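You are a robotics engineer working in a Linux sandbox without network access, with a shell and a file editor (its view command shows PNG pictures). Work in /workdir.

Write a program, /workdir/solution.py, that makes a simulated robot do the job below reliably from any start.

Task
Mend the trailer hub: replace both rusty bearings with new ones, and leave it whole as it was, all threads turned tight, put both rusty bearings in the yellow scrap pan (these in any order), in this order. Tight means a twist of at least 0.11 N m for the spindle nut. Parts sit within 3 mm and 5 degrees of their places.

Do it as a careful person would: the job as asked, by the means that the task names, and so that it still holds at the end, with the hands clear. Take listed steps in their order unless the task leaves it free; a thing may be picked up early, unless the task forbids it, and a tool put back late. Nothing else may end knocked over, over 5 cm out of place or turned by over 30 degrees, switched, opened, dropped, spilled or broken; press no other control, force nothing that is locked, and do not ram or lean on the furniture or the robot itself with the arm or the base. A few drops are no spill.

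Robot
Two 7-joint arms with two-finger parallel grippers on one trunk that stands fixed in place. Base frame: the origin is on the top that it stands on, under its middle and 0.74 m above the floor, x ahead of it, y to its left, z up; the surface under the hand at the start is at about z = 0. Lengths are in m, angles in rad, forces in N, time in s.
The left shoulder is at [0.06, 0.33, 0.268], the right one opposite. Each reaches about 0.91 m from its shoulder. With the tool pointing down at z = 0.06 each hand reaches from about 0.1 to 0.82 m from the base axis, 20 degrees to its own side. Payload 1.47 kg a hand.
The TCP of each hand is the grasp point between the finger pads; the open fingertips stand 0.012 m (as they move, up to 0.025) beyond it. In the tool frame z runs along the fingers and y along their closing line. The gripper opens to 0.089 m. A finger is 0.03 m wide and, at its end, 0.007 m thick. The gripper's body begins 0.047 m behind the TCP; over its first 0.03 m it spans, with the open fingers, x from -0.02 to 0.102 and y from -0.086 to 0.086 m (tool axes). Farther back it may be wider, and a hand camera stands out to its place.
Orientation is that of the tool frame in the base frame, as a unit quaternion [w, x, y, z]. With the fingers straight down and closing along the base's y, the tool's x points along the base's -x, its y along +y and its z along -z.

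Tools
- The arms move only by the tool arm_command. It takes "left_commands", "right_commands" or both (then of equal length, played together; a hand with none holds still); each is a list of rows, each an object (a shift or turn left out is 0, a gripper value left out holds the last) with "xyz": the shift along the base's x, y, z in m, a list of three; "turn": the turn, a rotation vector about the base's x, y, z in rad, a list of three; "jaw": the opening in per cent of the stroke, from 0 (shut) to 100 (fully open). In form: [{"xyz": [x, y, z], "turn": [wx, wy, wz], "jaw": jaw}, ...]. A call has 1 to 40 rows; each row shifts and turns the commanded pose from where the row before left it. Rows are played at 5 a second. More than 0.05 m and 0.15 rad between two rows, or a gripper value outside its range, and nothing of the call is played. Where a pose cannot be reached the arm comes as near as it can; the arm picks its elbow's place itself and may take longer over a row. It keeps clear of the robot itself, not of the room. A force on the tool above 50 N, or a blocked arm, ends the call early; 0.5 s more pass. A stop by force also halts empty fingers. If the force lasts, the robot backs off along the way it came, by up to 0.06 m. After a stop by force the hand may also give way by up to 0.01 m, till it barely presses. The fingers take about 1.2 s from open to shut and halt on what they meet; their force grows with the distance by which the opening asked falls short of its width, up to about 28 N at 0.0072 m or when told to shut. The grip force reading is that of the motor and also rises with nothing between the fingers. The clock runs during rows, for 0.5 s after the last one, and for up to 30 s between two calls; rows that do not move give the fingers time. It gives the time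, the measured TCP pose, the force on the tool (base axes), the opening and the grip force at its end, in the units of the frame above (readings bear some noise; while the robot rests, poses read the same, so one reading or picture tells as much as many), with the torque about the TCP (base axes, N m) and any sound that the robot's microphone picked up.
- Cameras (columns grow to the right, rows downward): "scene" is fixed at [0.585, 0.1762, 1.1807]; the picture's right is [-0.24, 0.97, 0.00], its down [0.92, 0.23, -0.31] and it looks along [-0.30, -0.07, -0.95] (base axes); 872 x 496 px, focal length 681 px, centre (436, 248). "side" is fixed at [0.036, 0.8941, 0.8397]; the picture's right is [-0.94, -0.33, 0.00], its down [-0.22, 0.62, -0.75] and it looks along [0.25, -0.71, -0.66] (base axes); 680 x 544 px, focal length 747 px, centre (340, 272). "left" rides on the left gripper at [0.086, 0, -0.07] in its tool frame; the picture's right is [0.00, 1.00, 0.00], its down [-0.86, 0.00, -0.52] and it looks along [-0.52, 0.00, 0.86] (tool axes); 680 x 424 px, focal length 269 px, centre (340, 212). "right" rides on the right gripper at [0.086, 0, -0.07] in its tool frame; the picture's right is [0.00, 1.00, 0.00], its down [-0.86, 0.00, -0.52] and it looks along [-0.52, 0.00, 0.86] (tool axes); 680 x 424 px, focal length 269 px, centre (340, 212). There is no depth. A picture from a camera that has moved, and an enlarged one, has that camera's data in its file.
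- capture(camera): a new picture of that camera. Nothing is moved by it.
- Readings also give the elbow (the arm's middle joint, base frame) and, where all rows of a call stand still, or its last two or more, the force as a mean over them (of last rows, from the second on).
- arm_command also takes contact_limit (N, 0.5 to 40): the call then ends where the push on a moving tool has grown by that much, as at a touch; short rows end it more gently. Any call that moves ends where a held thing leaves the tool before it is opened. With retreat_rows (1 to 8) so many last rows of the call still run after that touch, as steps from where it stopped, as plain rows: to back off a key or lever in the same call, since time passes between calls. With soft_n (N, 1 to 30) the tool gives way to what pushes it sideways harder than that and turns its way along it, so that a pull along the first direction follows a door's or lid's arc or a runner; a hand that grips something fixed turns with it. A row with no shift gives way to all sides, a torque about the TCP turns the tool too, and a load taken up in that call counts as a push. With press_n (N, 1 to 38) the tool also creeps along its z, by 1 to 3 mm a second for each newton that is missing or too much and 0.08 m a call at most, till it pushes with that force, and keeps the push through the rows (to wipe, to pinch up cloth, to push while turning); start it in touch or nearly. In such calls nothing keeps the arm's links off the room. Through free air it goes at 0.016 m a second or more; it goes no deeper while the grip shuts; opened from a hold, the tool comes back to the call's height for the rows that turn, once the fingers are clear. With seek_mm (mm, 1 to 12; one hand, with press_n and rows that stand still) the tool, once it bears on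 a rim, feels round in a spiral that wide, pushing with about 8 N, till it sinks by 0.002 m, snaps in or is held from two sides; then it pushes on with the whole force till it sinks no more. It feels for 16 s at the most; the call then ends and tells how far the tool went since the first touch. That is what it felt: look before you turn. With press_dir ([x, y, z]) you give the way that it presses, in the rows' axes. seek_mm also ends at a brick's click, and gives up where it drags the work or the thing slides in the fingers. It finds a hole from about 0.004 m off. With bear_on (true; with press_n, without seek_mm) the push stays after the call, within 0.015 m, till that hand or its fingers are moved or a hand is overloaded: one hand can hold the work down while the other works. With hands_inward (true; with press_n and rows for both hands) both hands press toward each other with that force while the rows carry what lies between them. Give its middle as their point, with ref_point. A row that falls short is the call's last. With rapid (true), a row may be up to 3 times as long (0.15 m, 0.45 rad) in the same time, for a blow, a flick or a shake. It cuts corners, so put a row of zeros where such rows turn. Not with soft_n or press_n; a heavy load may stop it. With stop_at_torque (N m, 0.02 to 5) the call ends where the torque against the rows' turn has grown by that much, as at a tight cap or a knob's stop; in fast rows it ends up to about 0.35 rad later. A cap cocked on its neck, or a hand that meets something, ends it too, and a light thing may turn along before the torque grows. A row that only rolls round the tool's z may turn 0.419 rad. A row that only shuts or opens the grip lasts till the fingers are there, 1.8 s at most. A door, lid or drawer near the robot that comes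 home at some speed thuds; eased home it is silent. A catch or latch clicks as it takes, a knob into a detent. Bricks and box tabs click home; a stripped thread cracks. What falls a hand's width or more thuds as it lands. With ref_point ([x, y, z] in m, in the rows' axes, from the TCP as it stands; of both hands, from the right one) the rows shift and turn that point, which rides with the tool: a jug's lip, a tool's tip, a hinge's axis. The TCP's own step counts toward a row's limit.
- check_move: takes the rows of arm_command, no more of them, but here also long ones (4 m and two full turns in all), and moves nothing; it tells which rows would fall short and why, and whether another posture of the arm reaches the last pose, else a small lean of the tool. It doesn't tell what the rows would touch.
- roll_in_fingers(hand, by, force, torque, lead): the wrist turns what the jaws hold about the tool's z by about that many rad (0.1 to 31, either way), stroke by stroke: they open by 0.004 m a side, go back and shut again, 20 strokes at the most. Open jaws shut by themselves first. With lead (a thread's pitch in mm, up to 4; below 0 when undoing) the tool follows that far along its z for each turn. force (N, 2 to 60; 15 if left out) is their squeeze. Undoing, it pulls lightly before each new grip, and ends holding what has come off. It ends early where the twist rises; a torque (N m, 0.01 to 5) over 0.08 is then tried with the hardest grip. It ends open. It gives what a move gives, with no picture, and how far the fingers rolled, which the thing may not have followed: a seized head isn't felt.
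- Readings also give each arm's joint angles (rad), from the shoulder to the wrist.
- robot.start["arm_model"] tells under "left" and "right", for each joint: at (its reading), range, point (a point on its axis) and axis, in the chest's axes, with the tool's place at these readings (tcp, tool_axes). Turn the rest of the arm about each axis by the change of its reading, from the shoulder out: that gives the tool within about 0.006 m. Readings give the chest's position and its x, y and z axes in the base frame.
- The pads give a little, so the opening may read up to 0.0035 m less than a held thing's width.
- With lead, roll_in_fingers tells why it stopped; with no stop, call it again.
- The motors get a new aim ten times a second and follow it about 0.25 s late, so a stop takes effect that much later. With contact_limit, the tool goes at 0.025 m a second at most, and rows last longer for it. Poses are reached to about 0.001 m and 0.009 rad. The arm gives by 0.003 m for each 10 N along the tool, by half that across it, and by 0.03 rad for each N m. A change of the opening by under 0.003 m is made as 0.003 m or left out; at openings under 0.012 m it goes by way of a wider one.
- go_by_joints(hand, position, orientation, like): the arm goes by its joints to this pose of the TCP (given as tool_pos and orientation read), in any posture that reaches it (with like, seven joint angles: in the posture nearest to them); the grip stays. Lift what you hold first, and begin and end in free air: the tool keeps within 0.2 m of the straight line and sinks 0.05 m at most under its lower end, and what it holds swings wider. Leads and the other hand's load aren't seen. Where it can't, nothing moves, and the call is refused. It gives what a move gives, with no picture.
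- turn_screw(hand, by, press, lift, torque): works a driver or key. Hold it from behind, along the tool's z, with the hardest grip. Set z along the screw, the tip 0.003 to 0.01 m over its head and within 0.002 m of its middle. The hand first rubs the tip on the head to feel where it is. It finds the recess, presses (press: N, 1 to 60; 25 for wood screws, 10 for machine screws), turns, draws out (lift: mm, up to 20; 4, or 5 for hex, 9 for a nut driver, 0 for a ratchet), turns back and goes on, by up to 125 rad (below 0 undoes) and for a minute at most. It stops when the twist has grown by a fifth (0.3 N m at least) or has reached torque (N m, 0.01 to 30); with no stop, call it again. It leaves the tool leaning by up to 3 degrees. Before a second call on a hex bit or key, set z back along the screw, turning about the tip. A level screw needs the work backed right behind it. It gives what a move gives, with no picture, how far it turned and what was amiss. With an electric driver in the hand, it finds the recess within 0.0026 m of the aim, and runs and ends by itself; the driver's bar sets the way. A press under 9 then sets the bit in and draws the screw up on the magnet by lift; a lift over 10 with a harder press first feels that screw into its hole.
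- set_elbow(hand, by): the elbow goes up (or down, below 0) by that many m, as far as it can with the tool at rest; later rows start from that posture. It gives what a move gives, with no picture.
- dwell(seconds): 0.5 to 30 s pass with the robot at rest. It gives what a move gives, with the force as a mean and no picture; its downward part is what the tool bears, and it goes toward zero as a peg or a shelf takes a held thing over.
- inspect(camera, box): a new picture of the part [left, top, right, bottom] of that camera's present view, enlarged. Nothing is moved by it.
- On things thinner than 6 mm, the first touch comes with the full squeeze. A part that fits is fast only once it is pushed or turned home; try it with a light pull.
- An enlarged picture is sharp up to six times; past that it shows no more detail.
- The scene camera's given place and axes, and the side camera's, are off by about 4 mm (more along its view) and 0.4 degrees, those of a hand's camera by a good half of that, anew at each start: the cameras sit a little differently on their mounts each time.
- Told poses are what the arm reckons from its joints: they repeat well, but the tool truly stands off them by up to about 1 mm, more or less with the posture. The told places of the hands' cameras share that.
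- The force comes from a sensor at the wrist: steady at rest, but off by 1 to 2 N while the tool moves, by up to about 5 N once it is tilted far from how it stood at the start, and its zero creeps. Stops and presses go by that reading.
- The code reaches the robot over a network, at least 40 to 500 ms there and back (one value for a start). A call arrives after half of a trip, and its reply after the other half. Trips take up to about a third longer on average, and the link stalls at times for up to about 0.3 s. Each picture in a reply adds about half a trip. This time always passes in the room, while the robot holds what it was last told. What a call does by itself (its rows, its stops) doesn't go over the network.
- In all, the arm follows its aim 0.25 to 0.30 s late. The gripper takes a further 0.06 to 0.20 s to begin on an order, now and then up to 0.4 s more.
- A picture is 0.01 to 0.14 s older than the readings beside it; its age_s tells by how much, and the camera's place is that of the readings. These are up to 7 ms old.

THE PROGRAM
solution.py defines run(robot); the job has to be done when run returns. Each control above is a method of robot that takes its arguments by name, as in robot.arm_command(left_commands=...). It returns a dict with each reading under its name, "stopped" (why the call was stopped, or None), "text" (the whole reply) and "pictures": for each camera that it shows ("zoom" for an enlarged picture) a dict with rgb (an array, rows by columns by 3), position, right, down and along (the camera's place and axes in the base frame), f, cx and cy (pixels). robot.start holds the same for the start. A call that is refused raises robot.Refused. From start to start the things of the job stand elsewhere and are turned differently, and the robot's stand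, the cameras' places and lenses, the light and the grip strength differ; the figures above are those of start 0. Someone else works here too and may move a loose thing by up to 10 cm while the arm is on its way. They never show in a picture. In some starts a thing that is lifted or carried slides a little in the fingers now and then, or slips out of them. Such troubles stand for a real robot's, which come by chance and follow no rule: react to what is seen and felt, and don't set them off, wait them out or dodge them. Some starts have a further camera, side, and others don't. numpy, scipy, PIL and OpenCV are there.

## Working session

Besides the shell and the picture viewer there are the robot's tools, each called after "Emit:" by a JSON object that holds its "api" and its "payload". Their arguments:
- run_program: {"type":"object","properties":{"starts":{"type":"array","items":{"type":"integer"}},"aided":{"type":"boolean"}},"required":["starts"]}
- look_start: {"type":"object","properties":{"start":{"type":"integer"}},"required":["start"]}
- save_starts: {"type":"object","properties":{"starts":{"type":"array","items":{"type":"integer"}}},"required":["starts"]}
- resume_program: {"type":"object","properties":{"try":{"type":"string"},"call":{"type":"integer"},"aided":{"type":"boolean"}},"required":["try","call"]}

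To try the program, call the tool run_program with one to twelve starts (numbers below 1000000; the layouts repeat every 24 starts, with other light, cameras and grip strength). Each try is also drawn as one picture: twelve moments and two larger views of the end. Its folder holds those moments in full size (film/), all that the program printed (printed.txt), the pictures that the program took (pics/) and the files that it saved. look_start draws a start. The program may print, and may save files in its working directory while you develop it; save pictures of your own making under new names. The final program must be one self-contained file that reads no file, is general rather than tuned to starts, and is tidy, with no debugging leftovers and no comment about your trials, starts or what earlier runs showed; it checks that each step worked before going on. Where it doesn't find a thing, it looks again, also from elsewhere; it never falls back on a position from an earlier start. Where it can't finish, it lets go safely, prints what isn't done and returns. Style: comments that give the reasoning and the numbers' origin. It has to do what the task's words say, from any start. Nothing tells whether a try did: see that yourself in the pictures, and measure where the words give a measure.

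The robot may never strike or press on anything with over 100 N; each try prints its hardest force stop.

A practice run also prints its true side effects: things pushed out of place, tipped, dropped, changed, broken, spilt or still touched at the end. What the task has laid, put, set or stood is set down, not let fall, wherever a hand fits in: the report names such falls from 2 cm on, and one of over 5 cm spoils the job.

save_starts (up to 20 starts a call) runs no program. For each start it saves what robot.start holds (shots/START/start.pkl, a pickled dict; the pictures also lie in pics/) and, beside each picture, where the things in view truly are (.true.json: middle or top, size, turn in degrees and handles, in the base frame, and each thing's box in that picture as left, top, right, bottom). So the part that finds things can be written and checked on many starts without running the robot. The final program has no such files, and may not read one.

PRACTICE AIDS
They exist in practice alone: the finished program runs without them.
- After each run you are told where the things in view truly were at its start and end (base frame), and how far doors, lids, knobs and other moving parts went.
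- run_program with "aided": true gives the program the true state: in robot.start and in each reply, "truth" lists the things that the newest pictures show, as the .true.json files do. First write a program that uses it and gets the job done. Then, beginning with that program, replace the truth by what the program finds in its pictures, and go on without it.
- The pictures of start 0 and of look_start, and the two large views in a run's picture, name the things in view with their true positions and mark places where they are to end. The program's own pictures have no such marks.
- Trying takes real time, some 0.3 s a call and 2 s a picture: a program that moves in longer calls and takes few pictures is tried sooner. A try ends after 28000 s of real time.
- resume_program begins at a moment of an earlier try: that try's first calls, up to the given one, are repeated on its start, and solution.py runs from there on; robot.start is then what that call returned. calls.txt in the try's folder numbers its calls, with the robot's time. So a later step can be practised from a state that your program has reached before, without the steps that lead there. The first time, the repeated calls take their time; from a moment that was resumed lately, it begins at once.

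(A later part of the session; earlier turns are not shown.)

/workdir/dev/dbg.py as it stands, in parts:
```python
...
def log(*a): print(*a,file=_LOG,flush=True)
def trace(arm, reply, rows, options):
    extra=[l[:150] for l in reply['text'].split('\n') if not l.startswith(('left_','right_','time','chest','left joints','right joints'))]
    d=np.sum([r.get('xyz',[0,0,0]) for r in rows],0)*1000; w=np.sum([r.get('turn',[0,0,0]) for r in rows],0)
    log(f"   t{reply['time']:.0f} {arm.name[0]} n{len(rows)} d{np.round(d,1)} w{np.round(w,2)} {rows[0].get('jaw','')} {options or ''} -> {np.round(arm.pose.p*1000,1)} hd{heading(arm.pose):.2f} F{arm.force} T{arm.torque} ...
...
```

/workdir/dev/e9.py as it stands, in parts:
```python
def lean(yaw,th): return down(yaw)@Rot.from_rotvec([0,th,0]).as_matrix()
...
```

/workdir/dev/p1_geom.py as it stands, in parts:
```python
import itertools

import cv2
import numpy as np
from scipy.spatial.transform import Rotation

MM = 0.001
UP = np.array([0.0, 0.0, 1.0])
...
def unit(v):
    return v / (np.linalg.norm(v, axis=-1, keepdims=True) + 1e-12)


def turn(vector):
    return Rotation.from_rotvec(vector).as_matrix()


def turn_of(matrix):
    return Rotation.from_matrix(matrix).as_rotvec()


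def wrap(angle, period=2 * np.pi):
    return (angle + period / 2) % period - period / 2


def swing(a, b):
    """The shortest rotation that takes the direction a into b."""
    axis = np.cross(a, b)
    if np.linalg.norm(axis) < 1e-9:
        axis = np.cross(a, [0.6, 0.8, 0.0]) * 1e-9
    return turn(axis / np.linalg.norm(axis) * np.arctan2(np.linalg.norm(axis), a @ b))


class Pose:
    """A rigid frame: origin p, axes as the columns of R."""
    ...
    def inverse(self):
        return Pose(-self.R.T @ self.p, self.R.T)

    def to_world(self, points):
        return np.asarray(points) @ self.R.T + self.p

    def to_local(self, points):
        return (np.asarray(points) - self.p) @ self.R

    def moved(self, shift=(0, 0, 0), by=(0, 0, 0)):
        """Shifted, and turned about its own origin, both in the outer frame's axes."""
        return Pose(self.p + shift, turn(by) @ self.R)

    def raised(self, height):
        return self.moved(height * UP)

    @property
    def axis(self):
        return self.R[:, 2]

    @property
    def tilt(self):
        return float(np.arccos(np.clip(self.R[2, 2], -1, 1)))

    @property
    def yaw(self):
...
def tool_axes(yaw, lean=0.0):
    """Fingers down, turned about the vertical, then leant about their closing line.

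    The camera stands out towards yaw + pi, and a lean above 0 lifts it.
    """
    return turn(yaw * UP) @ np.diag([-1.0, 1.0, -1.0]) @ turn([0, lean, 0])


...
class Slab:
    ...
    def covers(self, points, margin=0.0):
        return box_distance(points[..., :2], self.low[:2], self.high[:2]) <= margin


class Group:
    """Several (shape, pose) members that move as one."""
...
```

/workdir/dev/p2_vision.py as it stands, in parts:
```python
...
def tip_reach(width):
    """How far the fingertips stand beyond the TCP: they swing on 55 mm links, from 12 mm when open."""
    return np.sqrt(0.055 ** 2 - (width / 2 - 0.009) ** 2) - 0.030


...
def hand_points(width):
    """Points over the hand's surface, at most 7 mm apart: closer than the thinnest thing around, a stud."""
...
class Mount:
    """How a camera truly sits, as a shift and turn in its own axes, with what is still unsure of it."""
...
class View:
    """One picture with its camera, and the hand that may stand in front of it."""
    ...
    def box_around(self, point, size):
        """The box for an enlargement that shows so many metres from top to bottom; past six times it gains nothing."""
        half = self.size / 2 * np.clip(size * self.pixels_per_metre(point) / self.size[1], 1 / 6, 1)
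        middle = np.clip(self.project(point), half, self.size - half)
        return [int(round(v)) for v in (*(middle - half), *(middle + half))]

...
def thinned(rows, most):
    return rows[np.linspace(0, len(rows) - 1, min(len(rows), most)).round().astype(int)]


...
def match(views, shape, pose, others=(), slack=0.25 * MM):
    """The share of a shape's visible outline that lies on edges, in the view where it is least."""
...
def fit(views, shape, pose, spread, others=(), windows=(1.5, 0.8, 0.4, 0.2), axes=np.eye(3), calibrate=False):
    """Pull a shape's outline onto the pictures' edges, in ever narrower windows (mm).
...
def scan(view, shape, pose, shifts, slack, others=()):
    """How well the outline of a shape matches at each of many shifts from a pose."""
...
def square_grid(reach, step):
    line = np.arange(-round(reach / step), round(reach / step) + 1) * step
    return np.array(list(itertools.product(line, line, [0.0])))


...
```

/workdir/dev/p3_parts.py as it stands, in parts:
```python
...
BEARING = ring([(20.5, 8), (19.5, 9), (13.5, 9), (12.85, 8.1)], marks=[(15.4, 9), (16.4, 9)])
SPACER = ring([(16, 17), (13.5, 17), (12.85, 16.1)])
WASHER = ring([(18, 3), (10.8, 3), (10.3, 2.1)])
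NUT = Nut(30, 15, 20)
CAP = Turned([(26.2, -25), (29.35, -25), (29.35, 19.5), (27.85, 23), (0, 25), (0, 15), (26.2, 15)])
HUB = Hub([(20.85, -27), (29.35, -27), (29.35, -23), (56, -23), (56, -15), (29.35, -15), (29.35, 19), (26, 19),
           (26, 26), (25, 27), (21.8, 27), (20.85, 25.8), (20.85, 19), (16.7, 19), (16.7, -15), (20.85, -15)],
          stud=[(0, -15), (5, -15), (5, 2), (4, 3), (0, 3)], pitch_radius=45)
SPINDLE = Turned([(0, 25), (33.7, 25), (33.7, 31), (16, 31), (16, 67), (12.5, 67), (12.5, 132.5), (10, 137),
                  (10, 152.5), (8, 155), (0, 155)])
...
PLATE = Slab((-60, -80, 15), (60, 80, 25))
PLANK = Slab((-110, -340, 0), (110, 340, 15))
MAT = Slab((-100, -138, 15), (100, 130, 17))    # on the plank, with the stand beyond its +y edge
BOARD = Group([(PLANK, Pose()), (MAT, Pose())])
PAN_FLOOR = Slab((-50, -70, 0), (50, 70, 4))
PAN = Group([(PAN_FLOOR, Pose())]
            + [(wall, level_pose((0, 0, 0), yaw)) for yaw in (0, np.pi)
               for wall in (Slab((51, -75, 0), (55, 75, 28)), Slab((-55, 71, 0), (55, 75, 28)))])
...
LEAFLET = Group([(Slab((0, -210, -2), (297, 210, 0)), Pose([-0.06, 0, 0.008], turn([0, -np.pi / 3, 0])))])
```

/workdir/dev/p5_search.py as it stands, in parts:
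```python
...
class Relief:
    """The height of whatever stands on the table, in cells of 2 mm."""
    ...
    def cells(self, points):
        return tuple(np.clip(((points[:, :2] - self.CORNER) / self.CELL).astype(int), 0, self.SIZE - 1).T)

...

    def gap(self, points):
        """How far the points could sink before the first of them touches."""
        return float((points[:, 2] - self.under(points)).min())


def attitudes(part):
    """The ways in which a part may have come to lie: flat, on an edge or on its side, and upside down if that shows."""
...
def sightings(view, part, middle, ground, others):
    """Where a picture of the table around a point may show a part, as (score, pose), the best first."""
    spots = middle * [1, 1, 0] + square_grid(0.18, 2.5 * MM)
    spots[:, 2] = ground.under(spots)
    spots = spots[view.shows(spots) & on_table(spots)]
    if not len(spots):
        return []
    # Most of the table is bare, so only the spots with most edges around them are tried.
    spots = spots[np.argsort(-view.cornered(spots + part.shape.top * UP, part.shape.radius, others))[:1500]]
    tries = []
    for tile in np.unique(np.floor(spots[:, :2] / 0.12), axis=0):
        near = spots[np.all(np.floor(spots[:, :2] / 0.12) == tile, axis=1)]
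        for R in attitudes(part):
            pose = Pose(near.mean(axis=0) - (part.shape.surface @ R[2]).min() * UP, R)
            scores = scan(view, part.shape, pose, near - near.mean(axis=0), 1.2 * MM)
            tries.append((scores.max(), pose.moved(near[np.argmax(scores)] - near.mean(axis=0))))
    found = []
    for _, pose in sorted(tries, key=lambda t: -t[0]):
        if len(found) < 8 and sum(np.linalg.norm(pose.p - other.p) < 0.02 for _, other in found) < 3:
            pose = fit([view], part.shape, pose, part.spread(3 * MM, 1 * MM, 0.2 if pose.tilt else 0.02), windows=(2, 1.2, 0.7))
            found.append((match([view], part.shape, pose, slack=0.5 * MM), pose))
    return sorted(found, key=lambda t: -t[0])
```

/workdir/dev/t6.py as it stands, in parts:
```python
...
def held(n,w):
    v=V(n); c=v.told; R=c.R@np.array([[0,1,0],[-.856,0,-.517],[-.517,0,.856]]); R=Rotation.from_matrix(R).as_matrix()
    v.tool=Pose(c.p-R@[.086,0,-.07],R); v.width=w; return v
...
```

```bash
cd /workdir && cat dev/e14.py dev/t10.py dev/t11.py dev/tools.py; python3 -c "
import json
d=json.load(open('shots/3/pics/000_scene.true.json'))
print(json.dumps(d)[:3500])"
```

```text
def run(robot):
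    L,R=Arm(robot,'left'),Arm(robot,'right'); out={}; TT={}
    def note(r):
        T=r.get('truth',[]); T=T['things'] if isinstance(T,dict) else T
        for t in T: TT[t['name'],tuple(np.round(t.get('centre',t.get('top')),2))]=t
    def go(a,g): a.play(rows_through(a.path(a.pose,g),0.04)+[{"xyz":[0,0,0]}])
    def keep(k,r,name,a=None):
        note(r); out[k]=(r['pictures'][name],None if a is None else (a.pose.p,a.pose.R,a.width))
    note(robot.start)
    go(L,Pose([.42,.62,.38],tool_axes(-np.pi))); go(R,Pose([.42,-.58,.38],tool_axes(-np.pi)))
    r=robot.capture(camera='scene'); keep('scene',r,'scene'); S=View(r['pictures']['scene'],Mount(.004,.007))
    for y in (-.27,-.07,.13):
        keep(('scene',y),robot.inspect(camera='scene',box=S.box_around(np.array([.26,y,.02]),.32)),'zoom')
    for a,y in ((L,.2),(R,-.25)):
        go(a,Pose([.40,y,.42],tool_axes(-np.pi,.25))); keep(a.name,robot.capture(camera=a.name),a.name,a)
    for a,y in ((R,-.27),(R,-.07),(L,.13)):
        if a is L: go(R,Pose([.42,-.58,.38],tool_axes(-np.pi)))
        elif y<-.2: go(L,Pose([.42,.62,.38],tool_axes(-np.pi)))
        go(a,Pose([.30,y,.30],tool_axes(-np.pi))); p=a.first_view.tool.to_world(a.pose.to_local([.26,y,.02]))
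        keep(('hand',y),robot.inspect(camera=a.name,box=a.first_view.box_around(p,.32)),'zoom',a)
    pickle.dump((out,list(TT.values())),open('survey.pkl','wb'))
for f in ('p1_geom','p2_vision','p3_parts','p5_search','tools'): exec(open(f'dev/{f}.py').read())
import time
SCORES=[]
S=surveys()
STAND=Group([(PLATE,Pose()),(SPINDLE,Pose()),(HUB,Pose([0,0,.1])),(CAP,Pose([0,0,.144]))])
keys=sys.argv[1].split(',')
for s,f in list(S.items()):
    V,T=survey(f); t={x['name']:x for x in T}; vs=[V[k] for k in keys]; y=t['dust cap']['centre'][1]
    out=[]; t0=time.time()
    def rep(n,q,p,yaw,per): out.append(f"{n} "+("NONE" if q is None else f"{np.round((q.p-p)[:2]*1000).astype(int)} {np.degrees(wrap(q.yaw-yaw,per)):.0f}")+f" s{SCORES[-1]:.2f} t{time.time()-t0:.0f}")
    st=find_fixture(vs,STAND,RED,ring_edge(.02,.169)[:,:3],.03,.17,np.pi); rep('stand',st,[.24,y,0],0,np.pi)
    q=find_fixture(vs,PAN,YELLOW,PAN_FLOOR.surface[::97],.03,.17,np.pi); rep('pan',q,[.54,y-.52,0],0,np.pi)
    q=find_fixture(vs,BOARD,DARK,MAT.surface[::97],.06,.035,np.pi); rep('board',q,[.28,y-.25,0],0,np.pi)
    q=find_fixture(vs,LEAFLET,PALE,LEAFLET.surface[::97],.12,.07)
    if 'hub leaflet' in t:
        l=t['hub leaflet']; yaw=np.radians(l['yaw']+90); rep('leaf',q,level_pose(l['centre'],yaw).to_world([-.037,0,0]),yaw,2*np.pi)
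    print(s,' | '.join(out),flush=True)
for f in ('p1_geom','p2_vision','p3_parts','p5_search','tools'): exec(open(f'dev/{f}.py').read())
import time
class P:
    shape=BEARING; reversible=True; period=0
    def spread(s,a,b,c): return [a,a,b,c,c,0]
S=surveys()
STAND=Group([(PLATE,Pose()),(SPINDLE,Pose()),(HUB,Pose([0,0,.1])),(CAP,Pose([0,0,.144]))])
cam=sys.argv[1]
for s,f in list(S.items()):
    V,T=survey(f); t={x['name']:x for x in T}; y=t['dust cap']['centre'][1]
    B=[x for x in T if 'bearing' in x['name']]; G=Relief([(BOARD,Pose([.28,y-.25,0]))]); t0=time.time(); out=[]
    for yy in (-.27,-.07,.13):
        v=V[cam,yy]; F=sightings(v,P(),np.array([.26,yy,0]),G,[(STAND,Pose([.24,y,0]))]+[(LEAFLET,level_pose(np.array(l['centre'])*[1,1,0],np.radians(l['yaw']+90))@Pose([-.037,0,0])) for l in T if 'leaf' in l['name']]); o=[]; fp=0
        for b in B:
            c=np.array(b['centre'])
            if abs(c[1]-yy)<.11:
                h=[(sc,q) for sc,q in F if np.linalg.norm(q.p-c)<.025]
                o.append(f"{h[0][0]:.2f} t{np.degrees(h[0][1].tilt):.0f}/{b['tilt']}" if h else f"MISS{c}")
        fp=max([sc for sc,q in F if all(np.linalg.norm(q.p-b['centre'])>.025 for b in B)],default=0)
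        out.append(' '.join(o)+f" fp{fp:.2f}")
    print(s,' | '.join(out),f"{time.time()-t0:.0f}s",flush=True)
import json,glob,sys,pickle
from PIL import Image
np.set_printoptions(precision=4, suppress=True, linewidth=170)
def loadpic(f):
    d=json.load(open(f[:-4]+'.json')); d['rgb']=np.array(Image.open(f).convert('RGB')); return d
def draw(view,bodies,others=(),gamma=0.7,scale=1,colour=(0,255,0)):
    im=(255*(view.rgb/255.)**gamma).astype('u1')
    im=cv2.resize(im,None,fx=scale,fy=scale,interpolation=cv2.INTER_CUBIC)
    for sh,po in bodies:
        e=seen_edges(view,sh,po,list(others)+[b for b in bodies if b[0] is not sh])
        for u,v in (view.project(po.to_world(e[:,:3]))+.5)*scale-.5:
            cv2.circle(im,(int(u*16),int(v*16)),10,colour,-1,cv2.LINE_AA,4)
    return im
def sheet(ims,cols,f='pics/z.png',maxw=2000):
    h=max(i.shape[0] for i in ims); w=max(i.shape[1] for i in ims)
    W=np.zeros((h*((len(ims)+cols-1)//cols),w*cols,3),'u1')
    for j,i in enumerate(ims): W[(j//cols)*h:(j//cols)*h+i.shape[0],(j%cols)*w:(j%cols)*w+i.shape[1]]=i
    if W.shape[1]>maxw: W=cv2.resize(W,None,fx=maxw/W.shape[1],fy=maxw/W.shape[1],interpolation=cv2.INTER_AREA)
    cv2.imwrite(f,W[...,::-1])
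def surveys():
    out={}
    for f in sorted(glob.glob('runs/02[34]_start*/survey.pkl')): out[int(f.split('start')[1].split('/')[0])]=f
    return out
def survey(f):
    d,T=pickle.load(open(f,'rb')); V={}
    for k,(pic,h) in d.items(): V[k]=View(pic,Mount(.004,.007),*((Pose(h[0],h[1]),h[2]) if h else ()))
    return V,T
{"time_s": 0.0, "things": [{"name": "new blue bearing", "centre": [0.301, -0.25, 0.019], "size": [0.041, 0.041, 0.018], "yaw": 41.0, "tilt": 38, "foot_top_z": [-0.006, 0.044], "box": [211, 255, 235, 281]}, {"name": "new blue bearing", "centre": [0.236, 0.12, 0.026], "size": [0.041, 0.041, 0.018], "yaw": 89.0, "tilt": 0, "foot_top_z": [0.017, 0.035], "box": [433, 219, 458, 245]}, {"name": "hub body", "centre": [0.24, 0.35, 0.1], "size": [0.112, 0.112, 0.054], "yaw": -90.0, "tilt": 0, "foot_top_z": [0.073, 0.127], "box": [554, 190, 625, 257]}, {"name": "dust cap", "centre": [0.24, 0.35, 0.144], "size": [0.059, 0.059, 0.05], "yaw": -90.0, "tilt": 0, "foot_top_z": [0.119, 0.169], "box": [576, 184, 621, 231]}, {"name": "yellow scrap pan inside", "top": [0.54, -0.17, 0.004], "size": [0.14, 0.1], "yaw": -90.0}, {"name": "axle stand", "centre": [0.24, 0.35, 0.085], "size": [0.16, 0.12, 0.14], "yaw": -90.0, "tilt": 0, "foot_top_z": [0.015, 0.155], "box": [533, 202, 633, 271]}, {"name": "hub leaflet", "centre": [0.519, 0.245, 0.133], "size": [0.42, 0.193, 0.265], "yaw": -93.0, "tilt": 0, "foot_top_z": [0.0, 0.265], "box": [373, 337, 729, 479]}, {"name": "yellow scrap pan", "centre": [0.54, -0.17, 0.014], "size": [0.15, 0.11, 0.028], "yaw": -90.0, "tilt": 0, "foot_top_z": [0.0, 0.028], "box": [202, 378, 309, 454]}, {"name": "hub board", "centre": [0.28, 0.1, 0.009], "size": [0.68, 0.22, 0.017], "yaw": -90.0, "tilt": 0, "foot_top_z": [0.0, 0.017], "box": [224, 198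, 642, 326]}]}
```

View /workdir/start0/pics/000_scene.png

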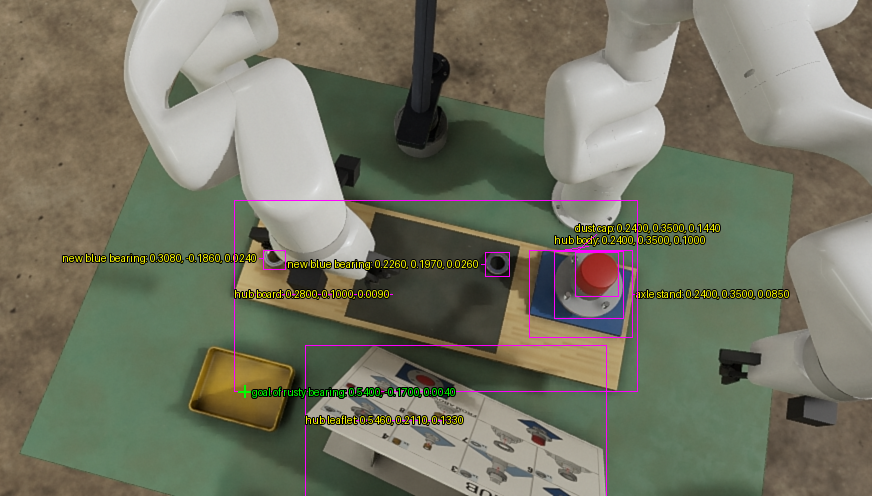

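```bash
cd /workdir && grep -n "roll_in" dev/*.py | cut -c1-220; grep -l "roll_in" runs/*/calls.txt | head; ls runs; for f in $(grep -l "roll_in" runs/*/calls.txt); do d=$(dirname $f); echo == $d; grep -n -i "roll" $d/printed.txt | cut -c1-400 | head -8; done
```

```text
dev/e3.py:13:    r=b.upd(robot.roll_in_fingers(hand='left',by=-6.28,force=20,lead=-2),'left','roll')
dev/e4.py:4:        r=b.upd(robot.roll_in_fingers(hand='left',by=-6.28,force=20,lead=-2),'left','roll')
runs/006_start1/calls.txt
runs/007_start1/calls.txt
runs/008_start1/calls.txt
runs/009_start1/calls.txt
runs/010_start1/calls.txt
003_start4
004_start1
005_start1
006_start1
007_start1
008_start1
009_start1
010_start1
011_start0
012_start0
013_start0
014_start0
015_start4
016_start2
017_start0
017_start2
018_start2
019_start2
020_start2
021_start2
022_start2
023_start24
023_start25
023_start26
023_start27
023_start28
023_start29
023_start30
023_start31
023_start32
023_start33
023_start34
023_start35
024_start29
024_start36
024_start37
024_start38
024_start39
024_start41
024_start42
024_start44
024_start46
024_start47
== runs/006_start1
18:roll t 84.6 left [0.2406 0.25   0.1732] F [0.1, 0.0, -0.1] T [0.01, 0.0, 0.0] w 0.0452 g 0.0 stop False pics []
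19:    >> ['fingers rolled: -6.283', 'strokes: 4']
== runs/007_start1
1:roll t 122.2 left [0.2408 0.25   0.1749] F [0.1, -0.1, 0.0] T [0.02, 0.02, 0.0] w 0.0452 g 0.3 stop False pics []
2:    >> ['fingers rolled: -6.283', 'strokes: 4']
5:roll t 161.3 left [0.241  0.2502 0.1767] F [0.1, -0.2, -0.1] T [0.03, 0.02, -0.01] w 0.0452 g 0.0 stop False pics []
6:    >> ['fingers rolled: -6.283', 'strokes: 4']
9:roll t 213.7 left [0.2407 0.2495 0.1779] F [0.2, -0.3, 0.1] T [0.06, 0.03, -0.01] w 0.0456 g 0.1 stop True pics []
10:    >> ['fingers rolled: -5.096', 'strokes: 6', 'stopped: it turns too hard, or the strokes slip, at about 0.74 N m']
13:roll t 260.6 left [0.2403 0.2495 0.1782] F [0.2, -0.1, 0.1] T [0.01, 0.03, 0.0] w 0.0517 g 0.0 stop True pics []
14:    >> ['fingers rolled: -2.827', 'strokes: 6', 'stopped: it turns too hard, or the strokes slip, at about 0.77 N m']
== runs/008_start1
== runs/009_start1
== runs/010_start1
```

```bash
cd /workdir && python3 - <<'E'
import pickle,glob,numpy as np
np.set_printoptions(precision=2,suppress=True,linewidth=200)
for s in range(24):
    d=pickle.load(open(f'shots/{s}/start.pkl','rb'))
    print(s,np.array(d['left_tool_pos']),np.array(d['left_joint angles']),np.array(d['right_tool_pos']),np.array(d['right_joint angles']))
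E
grep -h "INHAND\|REFINE\|SPINDLE" runs/02[01]*/printed.txt | cut -c1-170 | head -40; cat dev/pp.sh
```

```text
0 [0.39 0.53 0.36] [-0.59 -0.29  0.04  1.95  0.01  1.48  2.58] [0.39 0.   0.4 ] [ 0.72  0.    0.07  1.56 -0.    1.58 -2.35]
1 [0.34 0.19 0.37] [ 1.19 -0.64 -0.48  2.13 -0.28  1.59 -2.36] [ 0.37 -0.11  0.43] [ 0.93 -0.27 -0.26  1.73 -0.07  1.68 -2.47]
2 [0.34 0.2  0.35] [ 1.13 -0.68 -0.46  2.2  -0.28  1.57 -2.38] [ 0.38 -0.07  0.39] [ 0.68 -0.2  -0.01  1.8  -0.    1.54 -2.47]
3 [0.35 0.39 0.35] [-0.85 -0.72  0.42  2.24  0.27  1.57  2.62] [ 0.46 -0.    0.37] [ 0.5   0.16  0.21  1.45 -0.04  1.53 -2.43]
4 [0.36 0.29 0.35] [ 0.64 -0.64 -0.35  2.22 -0.2   1.53 -2.78] [ 0.38 -0.09  0.45] [ 0.66 -0.17 -0.01  1.59 -0.    1.72 -2.49]
5 [0.32 0.22 0.43] [ 1.04 -0.64 -0.37  1.96 -0.23  1.78 -2.45] [ 0.38 -0.07  0.38] [ 0.68 -0.21 -0.01  1.81 -0.    1.53 -2.48]
6 [0.34 0.19 0.43] [ 1.28 -0.57 -0.51  1.88 -0.27  1.77 -2.35] [ 0.37 -0.13  0.43] [ 1.06 -0.35 -0.37  1.79 -0.13  1.68 -2.44]
7 [0.31 0.24 0.45] [ 1.18 -0.73 -0.42  1.92 -0.29  1.89 -2.38] [ 0.52 -0.09  0.37] [ 0.09  0.18  0.45  1.44 -0.08  1.54 -2.6 ]
8 [0.31 0.24 0.44] [ 1.02 -0.7  -0.36  1.98 -0.24  1.83 -2.46] [ 0.46 -0.02  0.39] [ 0.47  0.14  0.22  1.41 -0.03  1.59 -2.46]
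9 [0.36 0.37 0.39] [ 1.32 -1.01 -0.7   2.   -0.63  1.95 -2.5 ] [0.39 0.03 0.38] [ 0.75  0.05  0.08  1.54 -0.    1.55 -2.31]
10 [0.33 0.2  0.38] [ 1.02 -0.64 -0.38  2.13 -0.22  1.62 -2.45] [ 0.38 -0.11  0.37] [ 0.94 -0.31 -0.27  1.94 -0.08  1.51 -2.45]
11 [0.4  0.24 0.41] [ 1.52 -0.69 -0.77  1.89 -0.47  1.77 -2.37] [ 0.32 -0.03  0.41] [ 0.75 -0.23  0.1   1.77  0.02  1.61 -2.3 ]
12 [0.35 0.31 0.36] [ 1.03 -0.83 -0.57  2.21 -0.41  1.67 -2.56] [0.39 0.02 0.39] [ 0.73  0.02  0.08  1.55 -0.    1.57 -2.33]
13 [0.33 0.2  0.41] [ 1.18 -0.65 -0.46  2.01 -0.27  1.72 -2.38] [ 0.37 -0.12  0.36] [ 0.98 -0.36 -0.31  2.01 -0.11  1.47 -2.44]
14 [0.33 0.21 0.38] [ 1.07 -0.67 -0.41  2.12 -0.25  1.65 -2.42] [ 0.38 -0.09  0.35] [ 0.79 -0.27 -0.13  1.97 -0.04  1.44 -2.47]
15 [0.29 0.26 0.44] [ 1.17 -0.84 -0.41  2.   -0.32  1.91 -2.36] [ 0.39 -0.03  0.43] [ 0.66 -0.05  0.07  1.52  0.    1.67 -2.41]
16 [0.38 0.33 0.42] [ 1.45 -0.89 -0.74  1.88 -0.59  1.94 -2.44] [ 0.39 -0.04  0.43] [ 0.65 -0.07  0.07  1.55  0.01  1.67 -2.42]
17 [0.36 0.16 0.43] [ 1.08 -0.43 -0.4   1.83 -0.16  1.71 -2.44] [ 0.36 -0.15  0.45] [ 1.   -0.37 -0.33  1.75 -0.12  1.74 -2.47]
18 [0.27 0.28 0.43] [ 1.01 -0.9  -0.34  2.08 -0.28  1.92 -2.44] [0.32 0.04 0.39] [ 0.88 -0.07  0.08  1.66  0.    1.55 -2.18]
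19 [0.4  0.24 0.44] [ 1.54 -0.66 -0.76  1.76 -0.46  1.86 -2.37] [ 0.39 -0.03  0.45] [ 0.65 -0.02  0.08  1.42  0.    1.75 -2.41]
20 [0.34 0.19 0.36] [ 1.18 -0.63 -0.48  2.13 -0.28  1.58 -2.37] [ 0.38 -0.08  0.4 ] [ 0.68 -0.2  -0.02  1.76 -0.    1.59 -2.47]
21 [0.32 0.23 0.41] [ 1.34 -0.8  -0.52  2.05 -0.37  1.81 -2.27] [ 0.37 -0.13  0.41] [ 0.97 -0.34 -0.3   1.84 -0.1   1.63 -2.46]
22 [0.32 0.23 0.43] [ 1.18 -0.72 -0.43  1.98 -0.29  1.83 -2.38] [ 0.32 -0.03  0.38] [ 0.71 -0.28  0.12  1.89  0.03  1.52 -2.32]
23 [0.39 0.37 0.43] [ 1.41 -0.88 -0.76  1.79 -0.62  1.99 -2.55] [ 0.39 -0.03  0.44] [ 0.67 -0.02  0.07  1.44  0.    1.72 -2.4 ]
SPINDLE [] [242.4857 251.0097   0.    ] [-0.0001  0.0002  0.    ] 0.4583583532052386
INHAND inner [-1.1392 -1.1276 -0.9585] [-0.0785 -0.071  -0.0779] 0.7663961861768241
REFINE [ -0.1197   0.871  139.9312] 0.5323786167518548
SPINDLE [] [242.2909 250.8181   0.    ] [ 0.0004  0.0006 -0.0003] 0.4511316825089956
INHAND inner [-0.8052 -0.6114 -0.5188] [-0.  0. -0.] 0.8447177200122357
REFINE [ -0.0469   1.1322 139.9427] 0.5380873853007316
SPINDLE ['inner'] [242.5994 250.6263   0.    ] [-0.003  -0.0006  0.0003] 0.5756616639930797
INHAND spacer [-0.3944  0.1723 -0.0908] [ 0. -0. -0.] 0.7930915656909093
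REFINE [ -0.3046  -0.1184 139.9775] 0.5751392363910403
SPINDLE ['inner', 'spacer'] [242.7229 250.5896   0.    ] [-0.0031  0.0007  0.0011] 0.5284842314242951
INHAND hub [-0.2599 -0.6608 -0.0061] [ 0.      0.     -0.0018] 0.580636266665619
REFINE [  0.0428   0.1529 140.0006] 0.0516993376689615
SPINDLE ['inner', 'spacer', 'hub'] [243.1554 250.3229   0.    ] [-0.0003 -0.0013  0.0294] 0.5610632835526277
INHAND outer [ 0.1609 -0.534   0.1963] [ 0.  0. -0.] 0.8163514811348701
REFINE [  0.0274   0.3479 139.8371] 0.5718644911871651
SPINDLE ['inner', 'spacer', 'hub', 'outer'] [242.801  250.6386   0.    ] [ 0.0002 -0.0027  0.0279] 0.5799869189419447
INHAND washer [-0.4059 -0.9233 -0.0754] [-0.  0. -0.] 0.6522724994773077
REFINE [ -0.0193  -0.1004 140.0054] 0.5595421973575571
SPINDLE ['inner', 'spacer', 'hub', 'outer', 'washer'] [242.9071 250.763    0.    ] [-0.0001 -0.0018  0.0279] 0.5348488803115179
#!/bin/bash
cut -c1-260 $1/printed.txt | sed 's/stopped in row \([0-9]*\) ([a-z ]*): the \([a-z]*\).*/STOP\1 \2/; s/w\[[- 0.]*\]//; s/hd[-0-9.]* //; s/ j7 [-0-9.]*//; s/  */ /g; s/d\[0 0 0\]//'
```

```bash
cd /workdir && cp -r dev dev_old_$(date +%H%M) && cat > dev/p4_arm.py <<'E'


# ---------------------------------------------------------------- one arm

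class Trouble(Exception):
    """A step failed in a way that a new look and another try may mend."""


class Slipped(Trouble):
    """The part has left the fingers."""


STILL = [{"xyz": [0, 0, 0]}]


def heading(tool):
    """The yaw, as tool_axes takes it, of a tool that may lean."""
    x = swing(tool.axis, -UP) @ tool.R[:, 0]
    return float(np.arctan2(-x[1], -x[0]))


def rows_through(poses, step, turn_step=0.14):
    """Rows for arm_command that lead through the poses, none longer than the steps."""
    rows = []
    for a, b in zip(poses, poses[1:]):
        shift, by = b.p - a.p, turn_of(b.R @ a.R.T)
        n = int(max(np.linalg.norm(shift) / step, np.linalg.norm(by) / turn_step)) + 1
        rows += [{"xyz": (shift / n).tolist(), "turn": (by / n).tolist()}] * n
    return rows


def roll_rows(angle, step, rise=0.0):
    """Rows that turn the tool about the vertical, and lift it evenly meanwhile."""
    n = int(abs(angle) / step) + 1
    return [{"xyz": [0, 0, rise / n], "turn": [0, 0, angle / n]}] * n


class Arm:
    STROKE = 0.089
    GIVE = np.array([0.15, 0.15, 0.3]) * MM   # per newton, across and along the upright tool, from the robot's data
    EYE = np.array([0.086, 0, -0.07])         # the camera's place in the tool frame

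    def __init__(self, robot, name):
        self.robot, self.name = robot, name
        self.foot = np.add(robot.start["arm_model"][name]["point"][0], robot.start["chest position"])[:2]
        self.side = np.sign(self.foot[1])
        self.read(robot.start)
        self.mount = Mount(2.5 * MM, 0.005)
        self.first_view = self.look()
        self.held = None    # the part in the fingers
        self.hold = None    # its pose in the tool's frame

    def read(self, reply):
        w, x, y, z = reply[self.name + "_orientation"]
        self.pose = Pose(reply[self.name + "_tool_pos"], Rotation.from_quat([x, y, z, w]).as_matrix())
        self.force = np.array(reply[self.name + "_wrist_force"])
        self.torque = np.array(reply[self.name + "_torque"])
        self.width = reply[self.name + "_grip_width"]
        self.last_joint = reply[self.name + "_joint angles"][6] * self.side

    @property
    def load(self):
        """Where the held part is."""
        return self.pose @ self.hold

    def cloud(self):
        """Points over the hand and what it holds, in the tool's frame."""
        carried = [self.hold.to_world(thinned(self.held.shape.surface, 3000))] if self.held else []
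        return np.vstack([hand_points(self.width)] + carried)

    def play(self, rows, **options):
        """Play rows, and tell whether a force or torque stopped them."""
        for first in range(0, len(rows), 40):
            reply = self.robot.arm_command(**{self.name + "_commands": rows[first:first + 40]}, **options)
            self.read(reply)
            trace(self, reply, rows[first:first + 40], options)  #DBG
            if self.held and ("left the tool" in reply["text"] or self.width < 0.7 * self.held.width):
                raise Slipped(f"the {self.held.name} left the fingers")
            if reply["stopped"]:
                return True
            if "out of reach" in reply["text"]:
                raise Trouble(f"the {self.name} hand fell short of its place")
        return False

    def set_jaws(self, width):
        self.play([{"jaw": float(np.clip(100 * width / self.STROKE, 0, 100))}])

    def rest(self):
        """Stand still for the mean of a few force readings."""
        self.play(STILL * 3)
        return self.force

    def shift(self, by, step=10 * MM, **options):
        return self.play(rows_through([self.pose, self.pose.moved(by)], step), **options)

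    def probe(self, depth):
        """The force after a short step down, or up if below 0. It is read at rest, where it is true to 0.2 N."""
        self.play([{"xyz": [0, 0, -depth]}] + STILL * 3)
        return self.force

    def ease(self, zero, axes=(1, 1, 1)):
        """Give way to what pushes the tool, until the force is within 1 N of zero along the axes."""
        for _ in range(4):
            push = (self.force - zero) * axes
            if np.linalg.norm(push) < 1:
                return
            self.play([{"xyz": (push * self.GIVE).tolist()}] + STILL * 3)

    def settle(self, goal):
        """Take up what a move in free air has left between the tool and its goal.

        Every move overshoots by some 0.3 mm, so a small remainder is only halved.
        """
        for _ in range(3):
            miss, by = goal.p - self.pose.p, turn_of(goal.R @ self.pose.R.T)
            if np.linalg.norm(miss) < 0.5 * MM and np.linalg.norm(by) < 0.012:
                return
            share = 0.5 if np.linalg.norm(miss) < 1.2 * MM else 0.9
            rows = rows_through([self.pose, self.pose.moved(share * miss, share * by)], 10 * MM)
            if self.play(rows, contact_limit=10):
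                break
        if np.linalg.norm(goal.p - self.pose.p) > 2 * MM or np.linalg.norm(goal.R - self.pose.R) > 0.04:
            raise Trouble(f"the {self.name} hand does not get to its place")

    def sink(self, floor, zero):
        """Go down until the tool bears on something with 4 N, or to the height floor; tell whether it bears.

        While the tool moves its force is off by up to 2 N, so a stop counts only once a probe at rest confirms it.
        A push from the side is a chamfer leading the way, and is followed.
        """
        for _ in range(10):
            if not self.shift(min(floor - self.pose.p[2], 0) * UP, 2 * MM, contact_limit=4):
                if self.rest()[2] - zero[2] < 1:
                    return False
            for _ in range(4):
                push = self.probe(1 * MM) - zero
                if np.linalg.norm(push[:2]) > 1.5:
                    self.ease(zero, (1, 1, 0))
                    push = self.force - zero
                if push[2] > 4:
                    return True
                if push[2] < 1:
                    break
        return True

    def bearing_of(self, tool):
        """The direction from the arm's foot to its wrist, 0.2 m behind the TCP."""
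        x, y = (tool.p - 0.2 * tool.axis)[:2] - self.foot
        return np.arctan2(y, x)

    def winding(self, tool):
        """About what the last joint reads: 0 with the camera facing away from the arm's foot, its stops near pi."""
        return wrap(heading(tool) - self.bearing_of(tool) - np.pi)

    def unwound(self, point):
        """The yaw at which the last joint is in the middle of its range, with the tool upright over a point."""
        return self.bearing_of(Pose(point, tool_axes(0))) + np.pi

    def strain(self, tool):
        """How awkward a pose is, from 0: by the tool's lean, the last joint's turn, and a wrist too near or far."""
        reach = np.linalg.norm((tool.p - 0.2 * tool.axis)[:2] - self.foot)
        winding = abs(self.winding(tool))
        return (np.pi - tool.tilt + 0.1 * winding ** 2 + 20 * max(winding - 2.4, 0)
                + 30 * max(0.22 - reach, 0) + 15 * max(reach - 0.55, 0))

    def path(self, goal):
        """Poses along a line that stays off the arm's own foot, rolling the way that keeps the wrist off its stops."""
        start = self.pose
        wound = self.last_joint + wrap(self.winding(start) - self.last_joint)
        roll = self.winding(goal) - wound + wrap(self.bearing_of(goal) - self.bearing_of(start))
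        nearest = min(0.2, *[np.linalg.norm(end.p[:2] - self.foot) for end in (start, goal)])
        count = int(max(np.linalg.norm(goal.p - start.p) / 0.02, abs(roll) / 0.12,
                        np.linalg.norm(goal.axis - start.axis) / 0.1)) + 2
        poses = []
        for t in np.linspace(0, 1, count):
            p = start.p + t * (goal.p - start.p)
            p[:2] = self.foot + unit(p[:2] - self.foot) * max(np.linalg.norm(p[:2] - self.foot), nearest)
            axis = unit(start.axis + t * (goal.axis - start.axis))
            poses.append(Pose(p, swing(-UP, axis) @ tool_axes(heading(start) + t * roll)))
        return poses

    def can_follow(self, poses):
        """Ask the robot whether it reaches a way through the poses, thinned out to what one call takes."""
        rows = rows_through([self.pose, *thinned(np.array(poses), 39)], np.inf, np.inf)
        text = self.robot.check_move(**{self.name + "_commands": rows})["text"]
        if "fall short" in text: log("   check", self.name, poses[-1].p, round(heading(poses[-1]), 2), round(np.pi - poses[-1].tilt, 2), text[:260])  #DBG
        return "fall short" not in text

    def look(self, point=None, size=np.inf):
        """A picture from the hand's camera, enlarged to show so many metres around a point."""
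        if point is None:
            picture = self.robot.capture(camera=self.name)["pictures"][self.name]
        else:
            point = self.first_view.tool.to_world(self.pose.to_local(point))
            picture = self.robot.inspect(camera=self.name, box=self.first_view.box_around(point, size))["pictures"]["zoom"]
        return View(picture, self.mount, self.pose, self.width)
E
cat > dev/p6_bench.py <<'E'


# ---------------------------------------------------------------- what stands where

class Part:
    """A piece of the hub.

    width: across its gripped faces. seat: the height of its middle on the spindle. lead_in: how far above
    its seat it first bears, when it is put on. All in mm.
    grip: how the fingers hold it on the spindle, as grip_pose takes it.
    period: the turn about its axis after which it looks the same, 0 if it is round.
    """

    def __init__(self, name, shape, width, seat, grip, lead_in=0, period=0.0, reversible=True):
        self.name, self.shape, self.grip, self.period, self.reversible = name, shape, grip, period, reversible
        self.width, self.seat, self.lead_in = width * MM, seat * MM, lead_in * MM
        self.opening = self.width + 15 * MM
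        self.pose = None

    @property
    def body(self):
        return self.shape, self.pose

    def spread(self, across, up, tilt):
        """How far a pose may be off, along and about the part's own axes, as fit takes it."""
        return [across, across, up, tilt, tilt, 0.1 if self.period else 0]

    def right_way_up(self, pose):
        return pose @ Pose(R=turn([np.pi, 0, 0])) if self.reversible and pose.axis[2] < 0 else pose

    def grip_pose(self, pose, yaw, lean, along, back):
        """The tool around the part, whose middle is along mm beside that of the pads and back mm behind their tips."""
        R = tool_axes(yaw, lean)
        return Pose(pose.p - R @ [along * MM, 0, tip_reach(self.width) - back * MM], R)

    def grip_yaws(self, pose):
        """The tool's yaws at which the pads lie against the part's sides."""
        if pose.tilt > 0.1:
            return np.arctan2(pose.axis[1], pose.axis[0]) + np.array([0, np.pi])
        return pose.yaw + np.arange(0, 2 * np.pi - 0.01, self.period or np.pi / 12)


def hub_parts():
    """The hub's parts from the lowest up.

    The fingertips stop 1.5 mm or more above what the part sits on. The spindle stands too high over the inner
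    bearing for the palm, so that one is held with the corners of the pads and the hand leant aside by 45 degrees.
    """
    return [Part("inner bearing", BEARING, 41, 76, (0.78, -8, 3)),
            Part("spacer", SPACER, 32, 102, (0, 0, 3)),
            Part("hub body", HUB, 58.7, 100, (0, 0, 2), period=np.pi / 2, reversible=False),
            Part("outer bearing", BEARING, 41, 128, (0, 0, -1.5)),
            Part("washer", WASHER, 36, 140, (0, 0, 1.3)),
            Part("spindle nut", NUT, 30, 151, (0, 0, 5), lead_in=9, period=np.pi / 3),
            Part("dust cap", CAP, 58.7, 144, (0, 0, 10), lead_in=7.5, reversible=False)]


class Bench:
    """What the robot knows of the table."""

    def __init__(self):
        self.fixtures = {}    # the poses of PLATE, BOARD, PAN and LEAFLET; the spindle stands on the plate's middle
        self.stack = []       # the parts on the spindle, from the lowest up
        self.loose = []       # the parts that lie around; any other is in a hand, or has to be looked for

    @property
    def stand(self):
        return Pose(self.fixtures[PLATE].p * [1, 1, 0])

    def move_stand(self, point):
        for pose in [self.fixtures[PLATE]] + [part.pose for part in self.stack]:
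            pose.p[:2] = point[:2]

    def assembly(self):
        return Group([(SPINDLE, Pose())] + [(part.shape, self.stand.inverse() @ part.pose) for part in self.stack])

    def bodies(self, *without):
        """All (shape, pose) bodies, but for the parts and fixtures named."""
        spindle = [(SPINDLE, self.stand)] if PLATE in self.fixtures else []
        return (spindle + [(shape, pose) for shape, pose in self.fixtures.items() if shape not in without]
                + [part.body for part in self.stack + self.loose if part not in without])

    def ground(self):
        return Relief([(shape, pose) for shape, pose in self.fixtures.items() if shape is not LEAFLET])

    def forget(self, part):
        for parts in (self.stack, self.loose):
            if part in parts:
                parts.remove(part)

    def parking_places(self, part):
        """Places on the board where a part stands level with room for the fingers, as (cost, point)."""
        footing = part.shape.profile[part.shape.profile[:, 1] == part.shape.foot, 0].max() + 6 * MM
        local = square_grid(0.34, 0.02)
        on_mat = MAT.covers(local, -footing)
        level = on_mat | PLANK.covers(local, -footing - 8 * MM) & ~MAT.covers(local, footing)
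        local[:, 2] = np.where(on_mat, MAT.high[2], PLANK.high[2])
        points = self.fixtures[BOARD].to_world(local[level])
        # An open finger takes 20 mm beside the part; the rest is to spare.
        room = Relief(self.bodies(part, BOARD)).room(points) - part.shape.radius
        return [(100 * max(0.035 - r, 0), p) for r, p in zip(room, points) if r > 0.012]

    def pan_places(self):
        """Two places side by side in the pan, as (cost, point), less any that is taken."""
        points = self.fixtures[PAN].to_world([(0, y, PAN_FLOOR.high[2]) for y in (-0.03, 0.03)])
        return [(0, p) for p in points if all(np.linalg.norm(p - part.pose.p) > 0.047 for part in self.loose)]

    def in_pan(self, part):
        return part in self.loose and PAN_FLOOR.covers(self.fixtures[PAN].to_local(part.pose.p))
E
python3 - <<'E'
s=open('/workdir/dev/p5_search.py').read()
s=s.replace('''    def gap(self, points):''','''    def room(self, points):
        """How far the points are, in the level, from anything that stands."""
        return self.CELL * cv2.distanceTransform(np.uint8(self.heights == 0), cv2.DIST_L2, 5)[self.cells(points)]

    def gap(self, points):''')
s=s.replace('''part.spread(3 * MM, 1 * MM, 0.2 if pose.tilt else 0.02), windows=(2, 1.2, 0.7))''','''part.spread(3 * MM, 1 * MM, 0.2 if pose.tilt else 0.02),
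                       windows=(2, 1.2, 0.7), axes=pose.R)''')
s+='''

def closest_match(views, part, point, others):
    """The pose within 20 mm of a point in which a part best matches some close views, as (score, pose)."""
    shifts = np.vstack([square_grid(0.02, 2.5 * MM) + z * UP for z in np.arange(-6, 7) * 2.5 * MM])
    tries = []
    for R in attitudes(part):
        scores = sum(scan(view, part.shape, Pose(point, R), shifts, 1.5 * MM) for view in views)
        tries.append((scores.max(), Pose(point + shifts[np.argmax(scores)], R)))
    found = []
    for _, pose in sorted(tries, key=lambda t: -t[0])[:6]:
        for windows in ((3, 2, 1.2), (0.8, 0.4, 0.2)):
            pose = fit(views, part.shape, pose, part.spread(3 * MM, 3 * MM, 0.2), others, windows, pose.R)
        found.append((match(views, part.shape, pose, others, 0.4 * MM), pose))
    return max(found, key=lambda t: t[0])


def best_spin(view, part, others):
    """The pose of an upright part with flats or studs, turned about its axis to where it matches best."""
    poses = [part.pose.moved(by=spin * UP) for spin in np.linspace(-0.5, 0.5, 21) * part.period]
    return max(poses, key=lambda pose: scan(view, part.shape, pose, np.zeros((1, 3)), 0.7 * MM, others)[0])
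'''
open('/workdir/dev/p5_search.py','w').write(s)
s=open('/workdir/dev/p1_geom.py').read()
s=s.replace("import itertools\n","import functools\nimport itertools\n")
s=s.replace("from scipy.spatial","from scipy.ndimage import maximum_filter1d\nfrom scipy.spatial")
s=s.replace('''    @property
    def surface(self):''','''    @functools.cached_property
    def surface(self):''')
open('/workdir/dev/p1_geom.py','w').write(s)
E
cat dev/t12.py | head -30
```

```text
exec(open('dev/t11.py').read().split('cam=sys')[0])
ims=[]
for s,cam,yy in ((24,'hand',-.07),(28,'hand',-.27),(26,'hand',.13),(25,'scene',.13),(44,'hand',-.07),(35,'hand',-.27)):
    V,T=survey(S[s]); t={x['name']:x for x in T}; y=t['dust cap']['centre'][1]; G=Relief([(BOARD,Pose([.28,y-.25,0]))])
    v=V[cam,yy]; F=sightings(v,P(),np.array([.26,yy,0]),G,[(STAND,Pose([.24,y,0]))])
    im=v.rgb.copy()
    for sc,q in F:
        for u in v.project(q.to_world(seen_edges(v,BEARING,q)[:,:3])): cv2.circle(im,(int(u[0]),int(u[1])),0,(0,255,0))
        cv2.putText(im,f"{sc:.2f}",tuple(np.clip(v.project(q.p),[0,10],v.size-[40,0]).astype(int)),0,.5,(255,0,0),1)
    ims.append(im[:424,:680])
sheet(ims,3)
```

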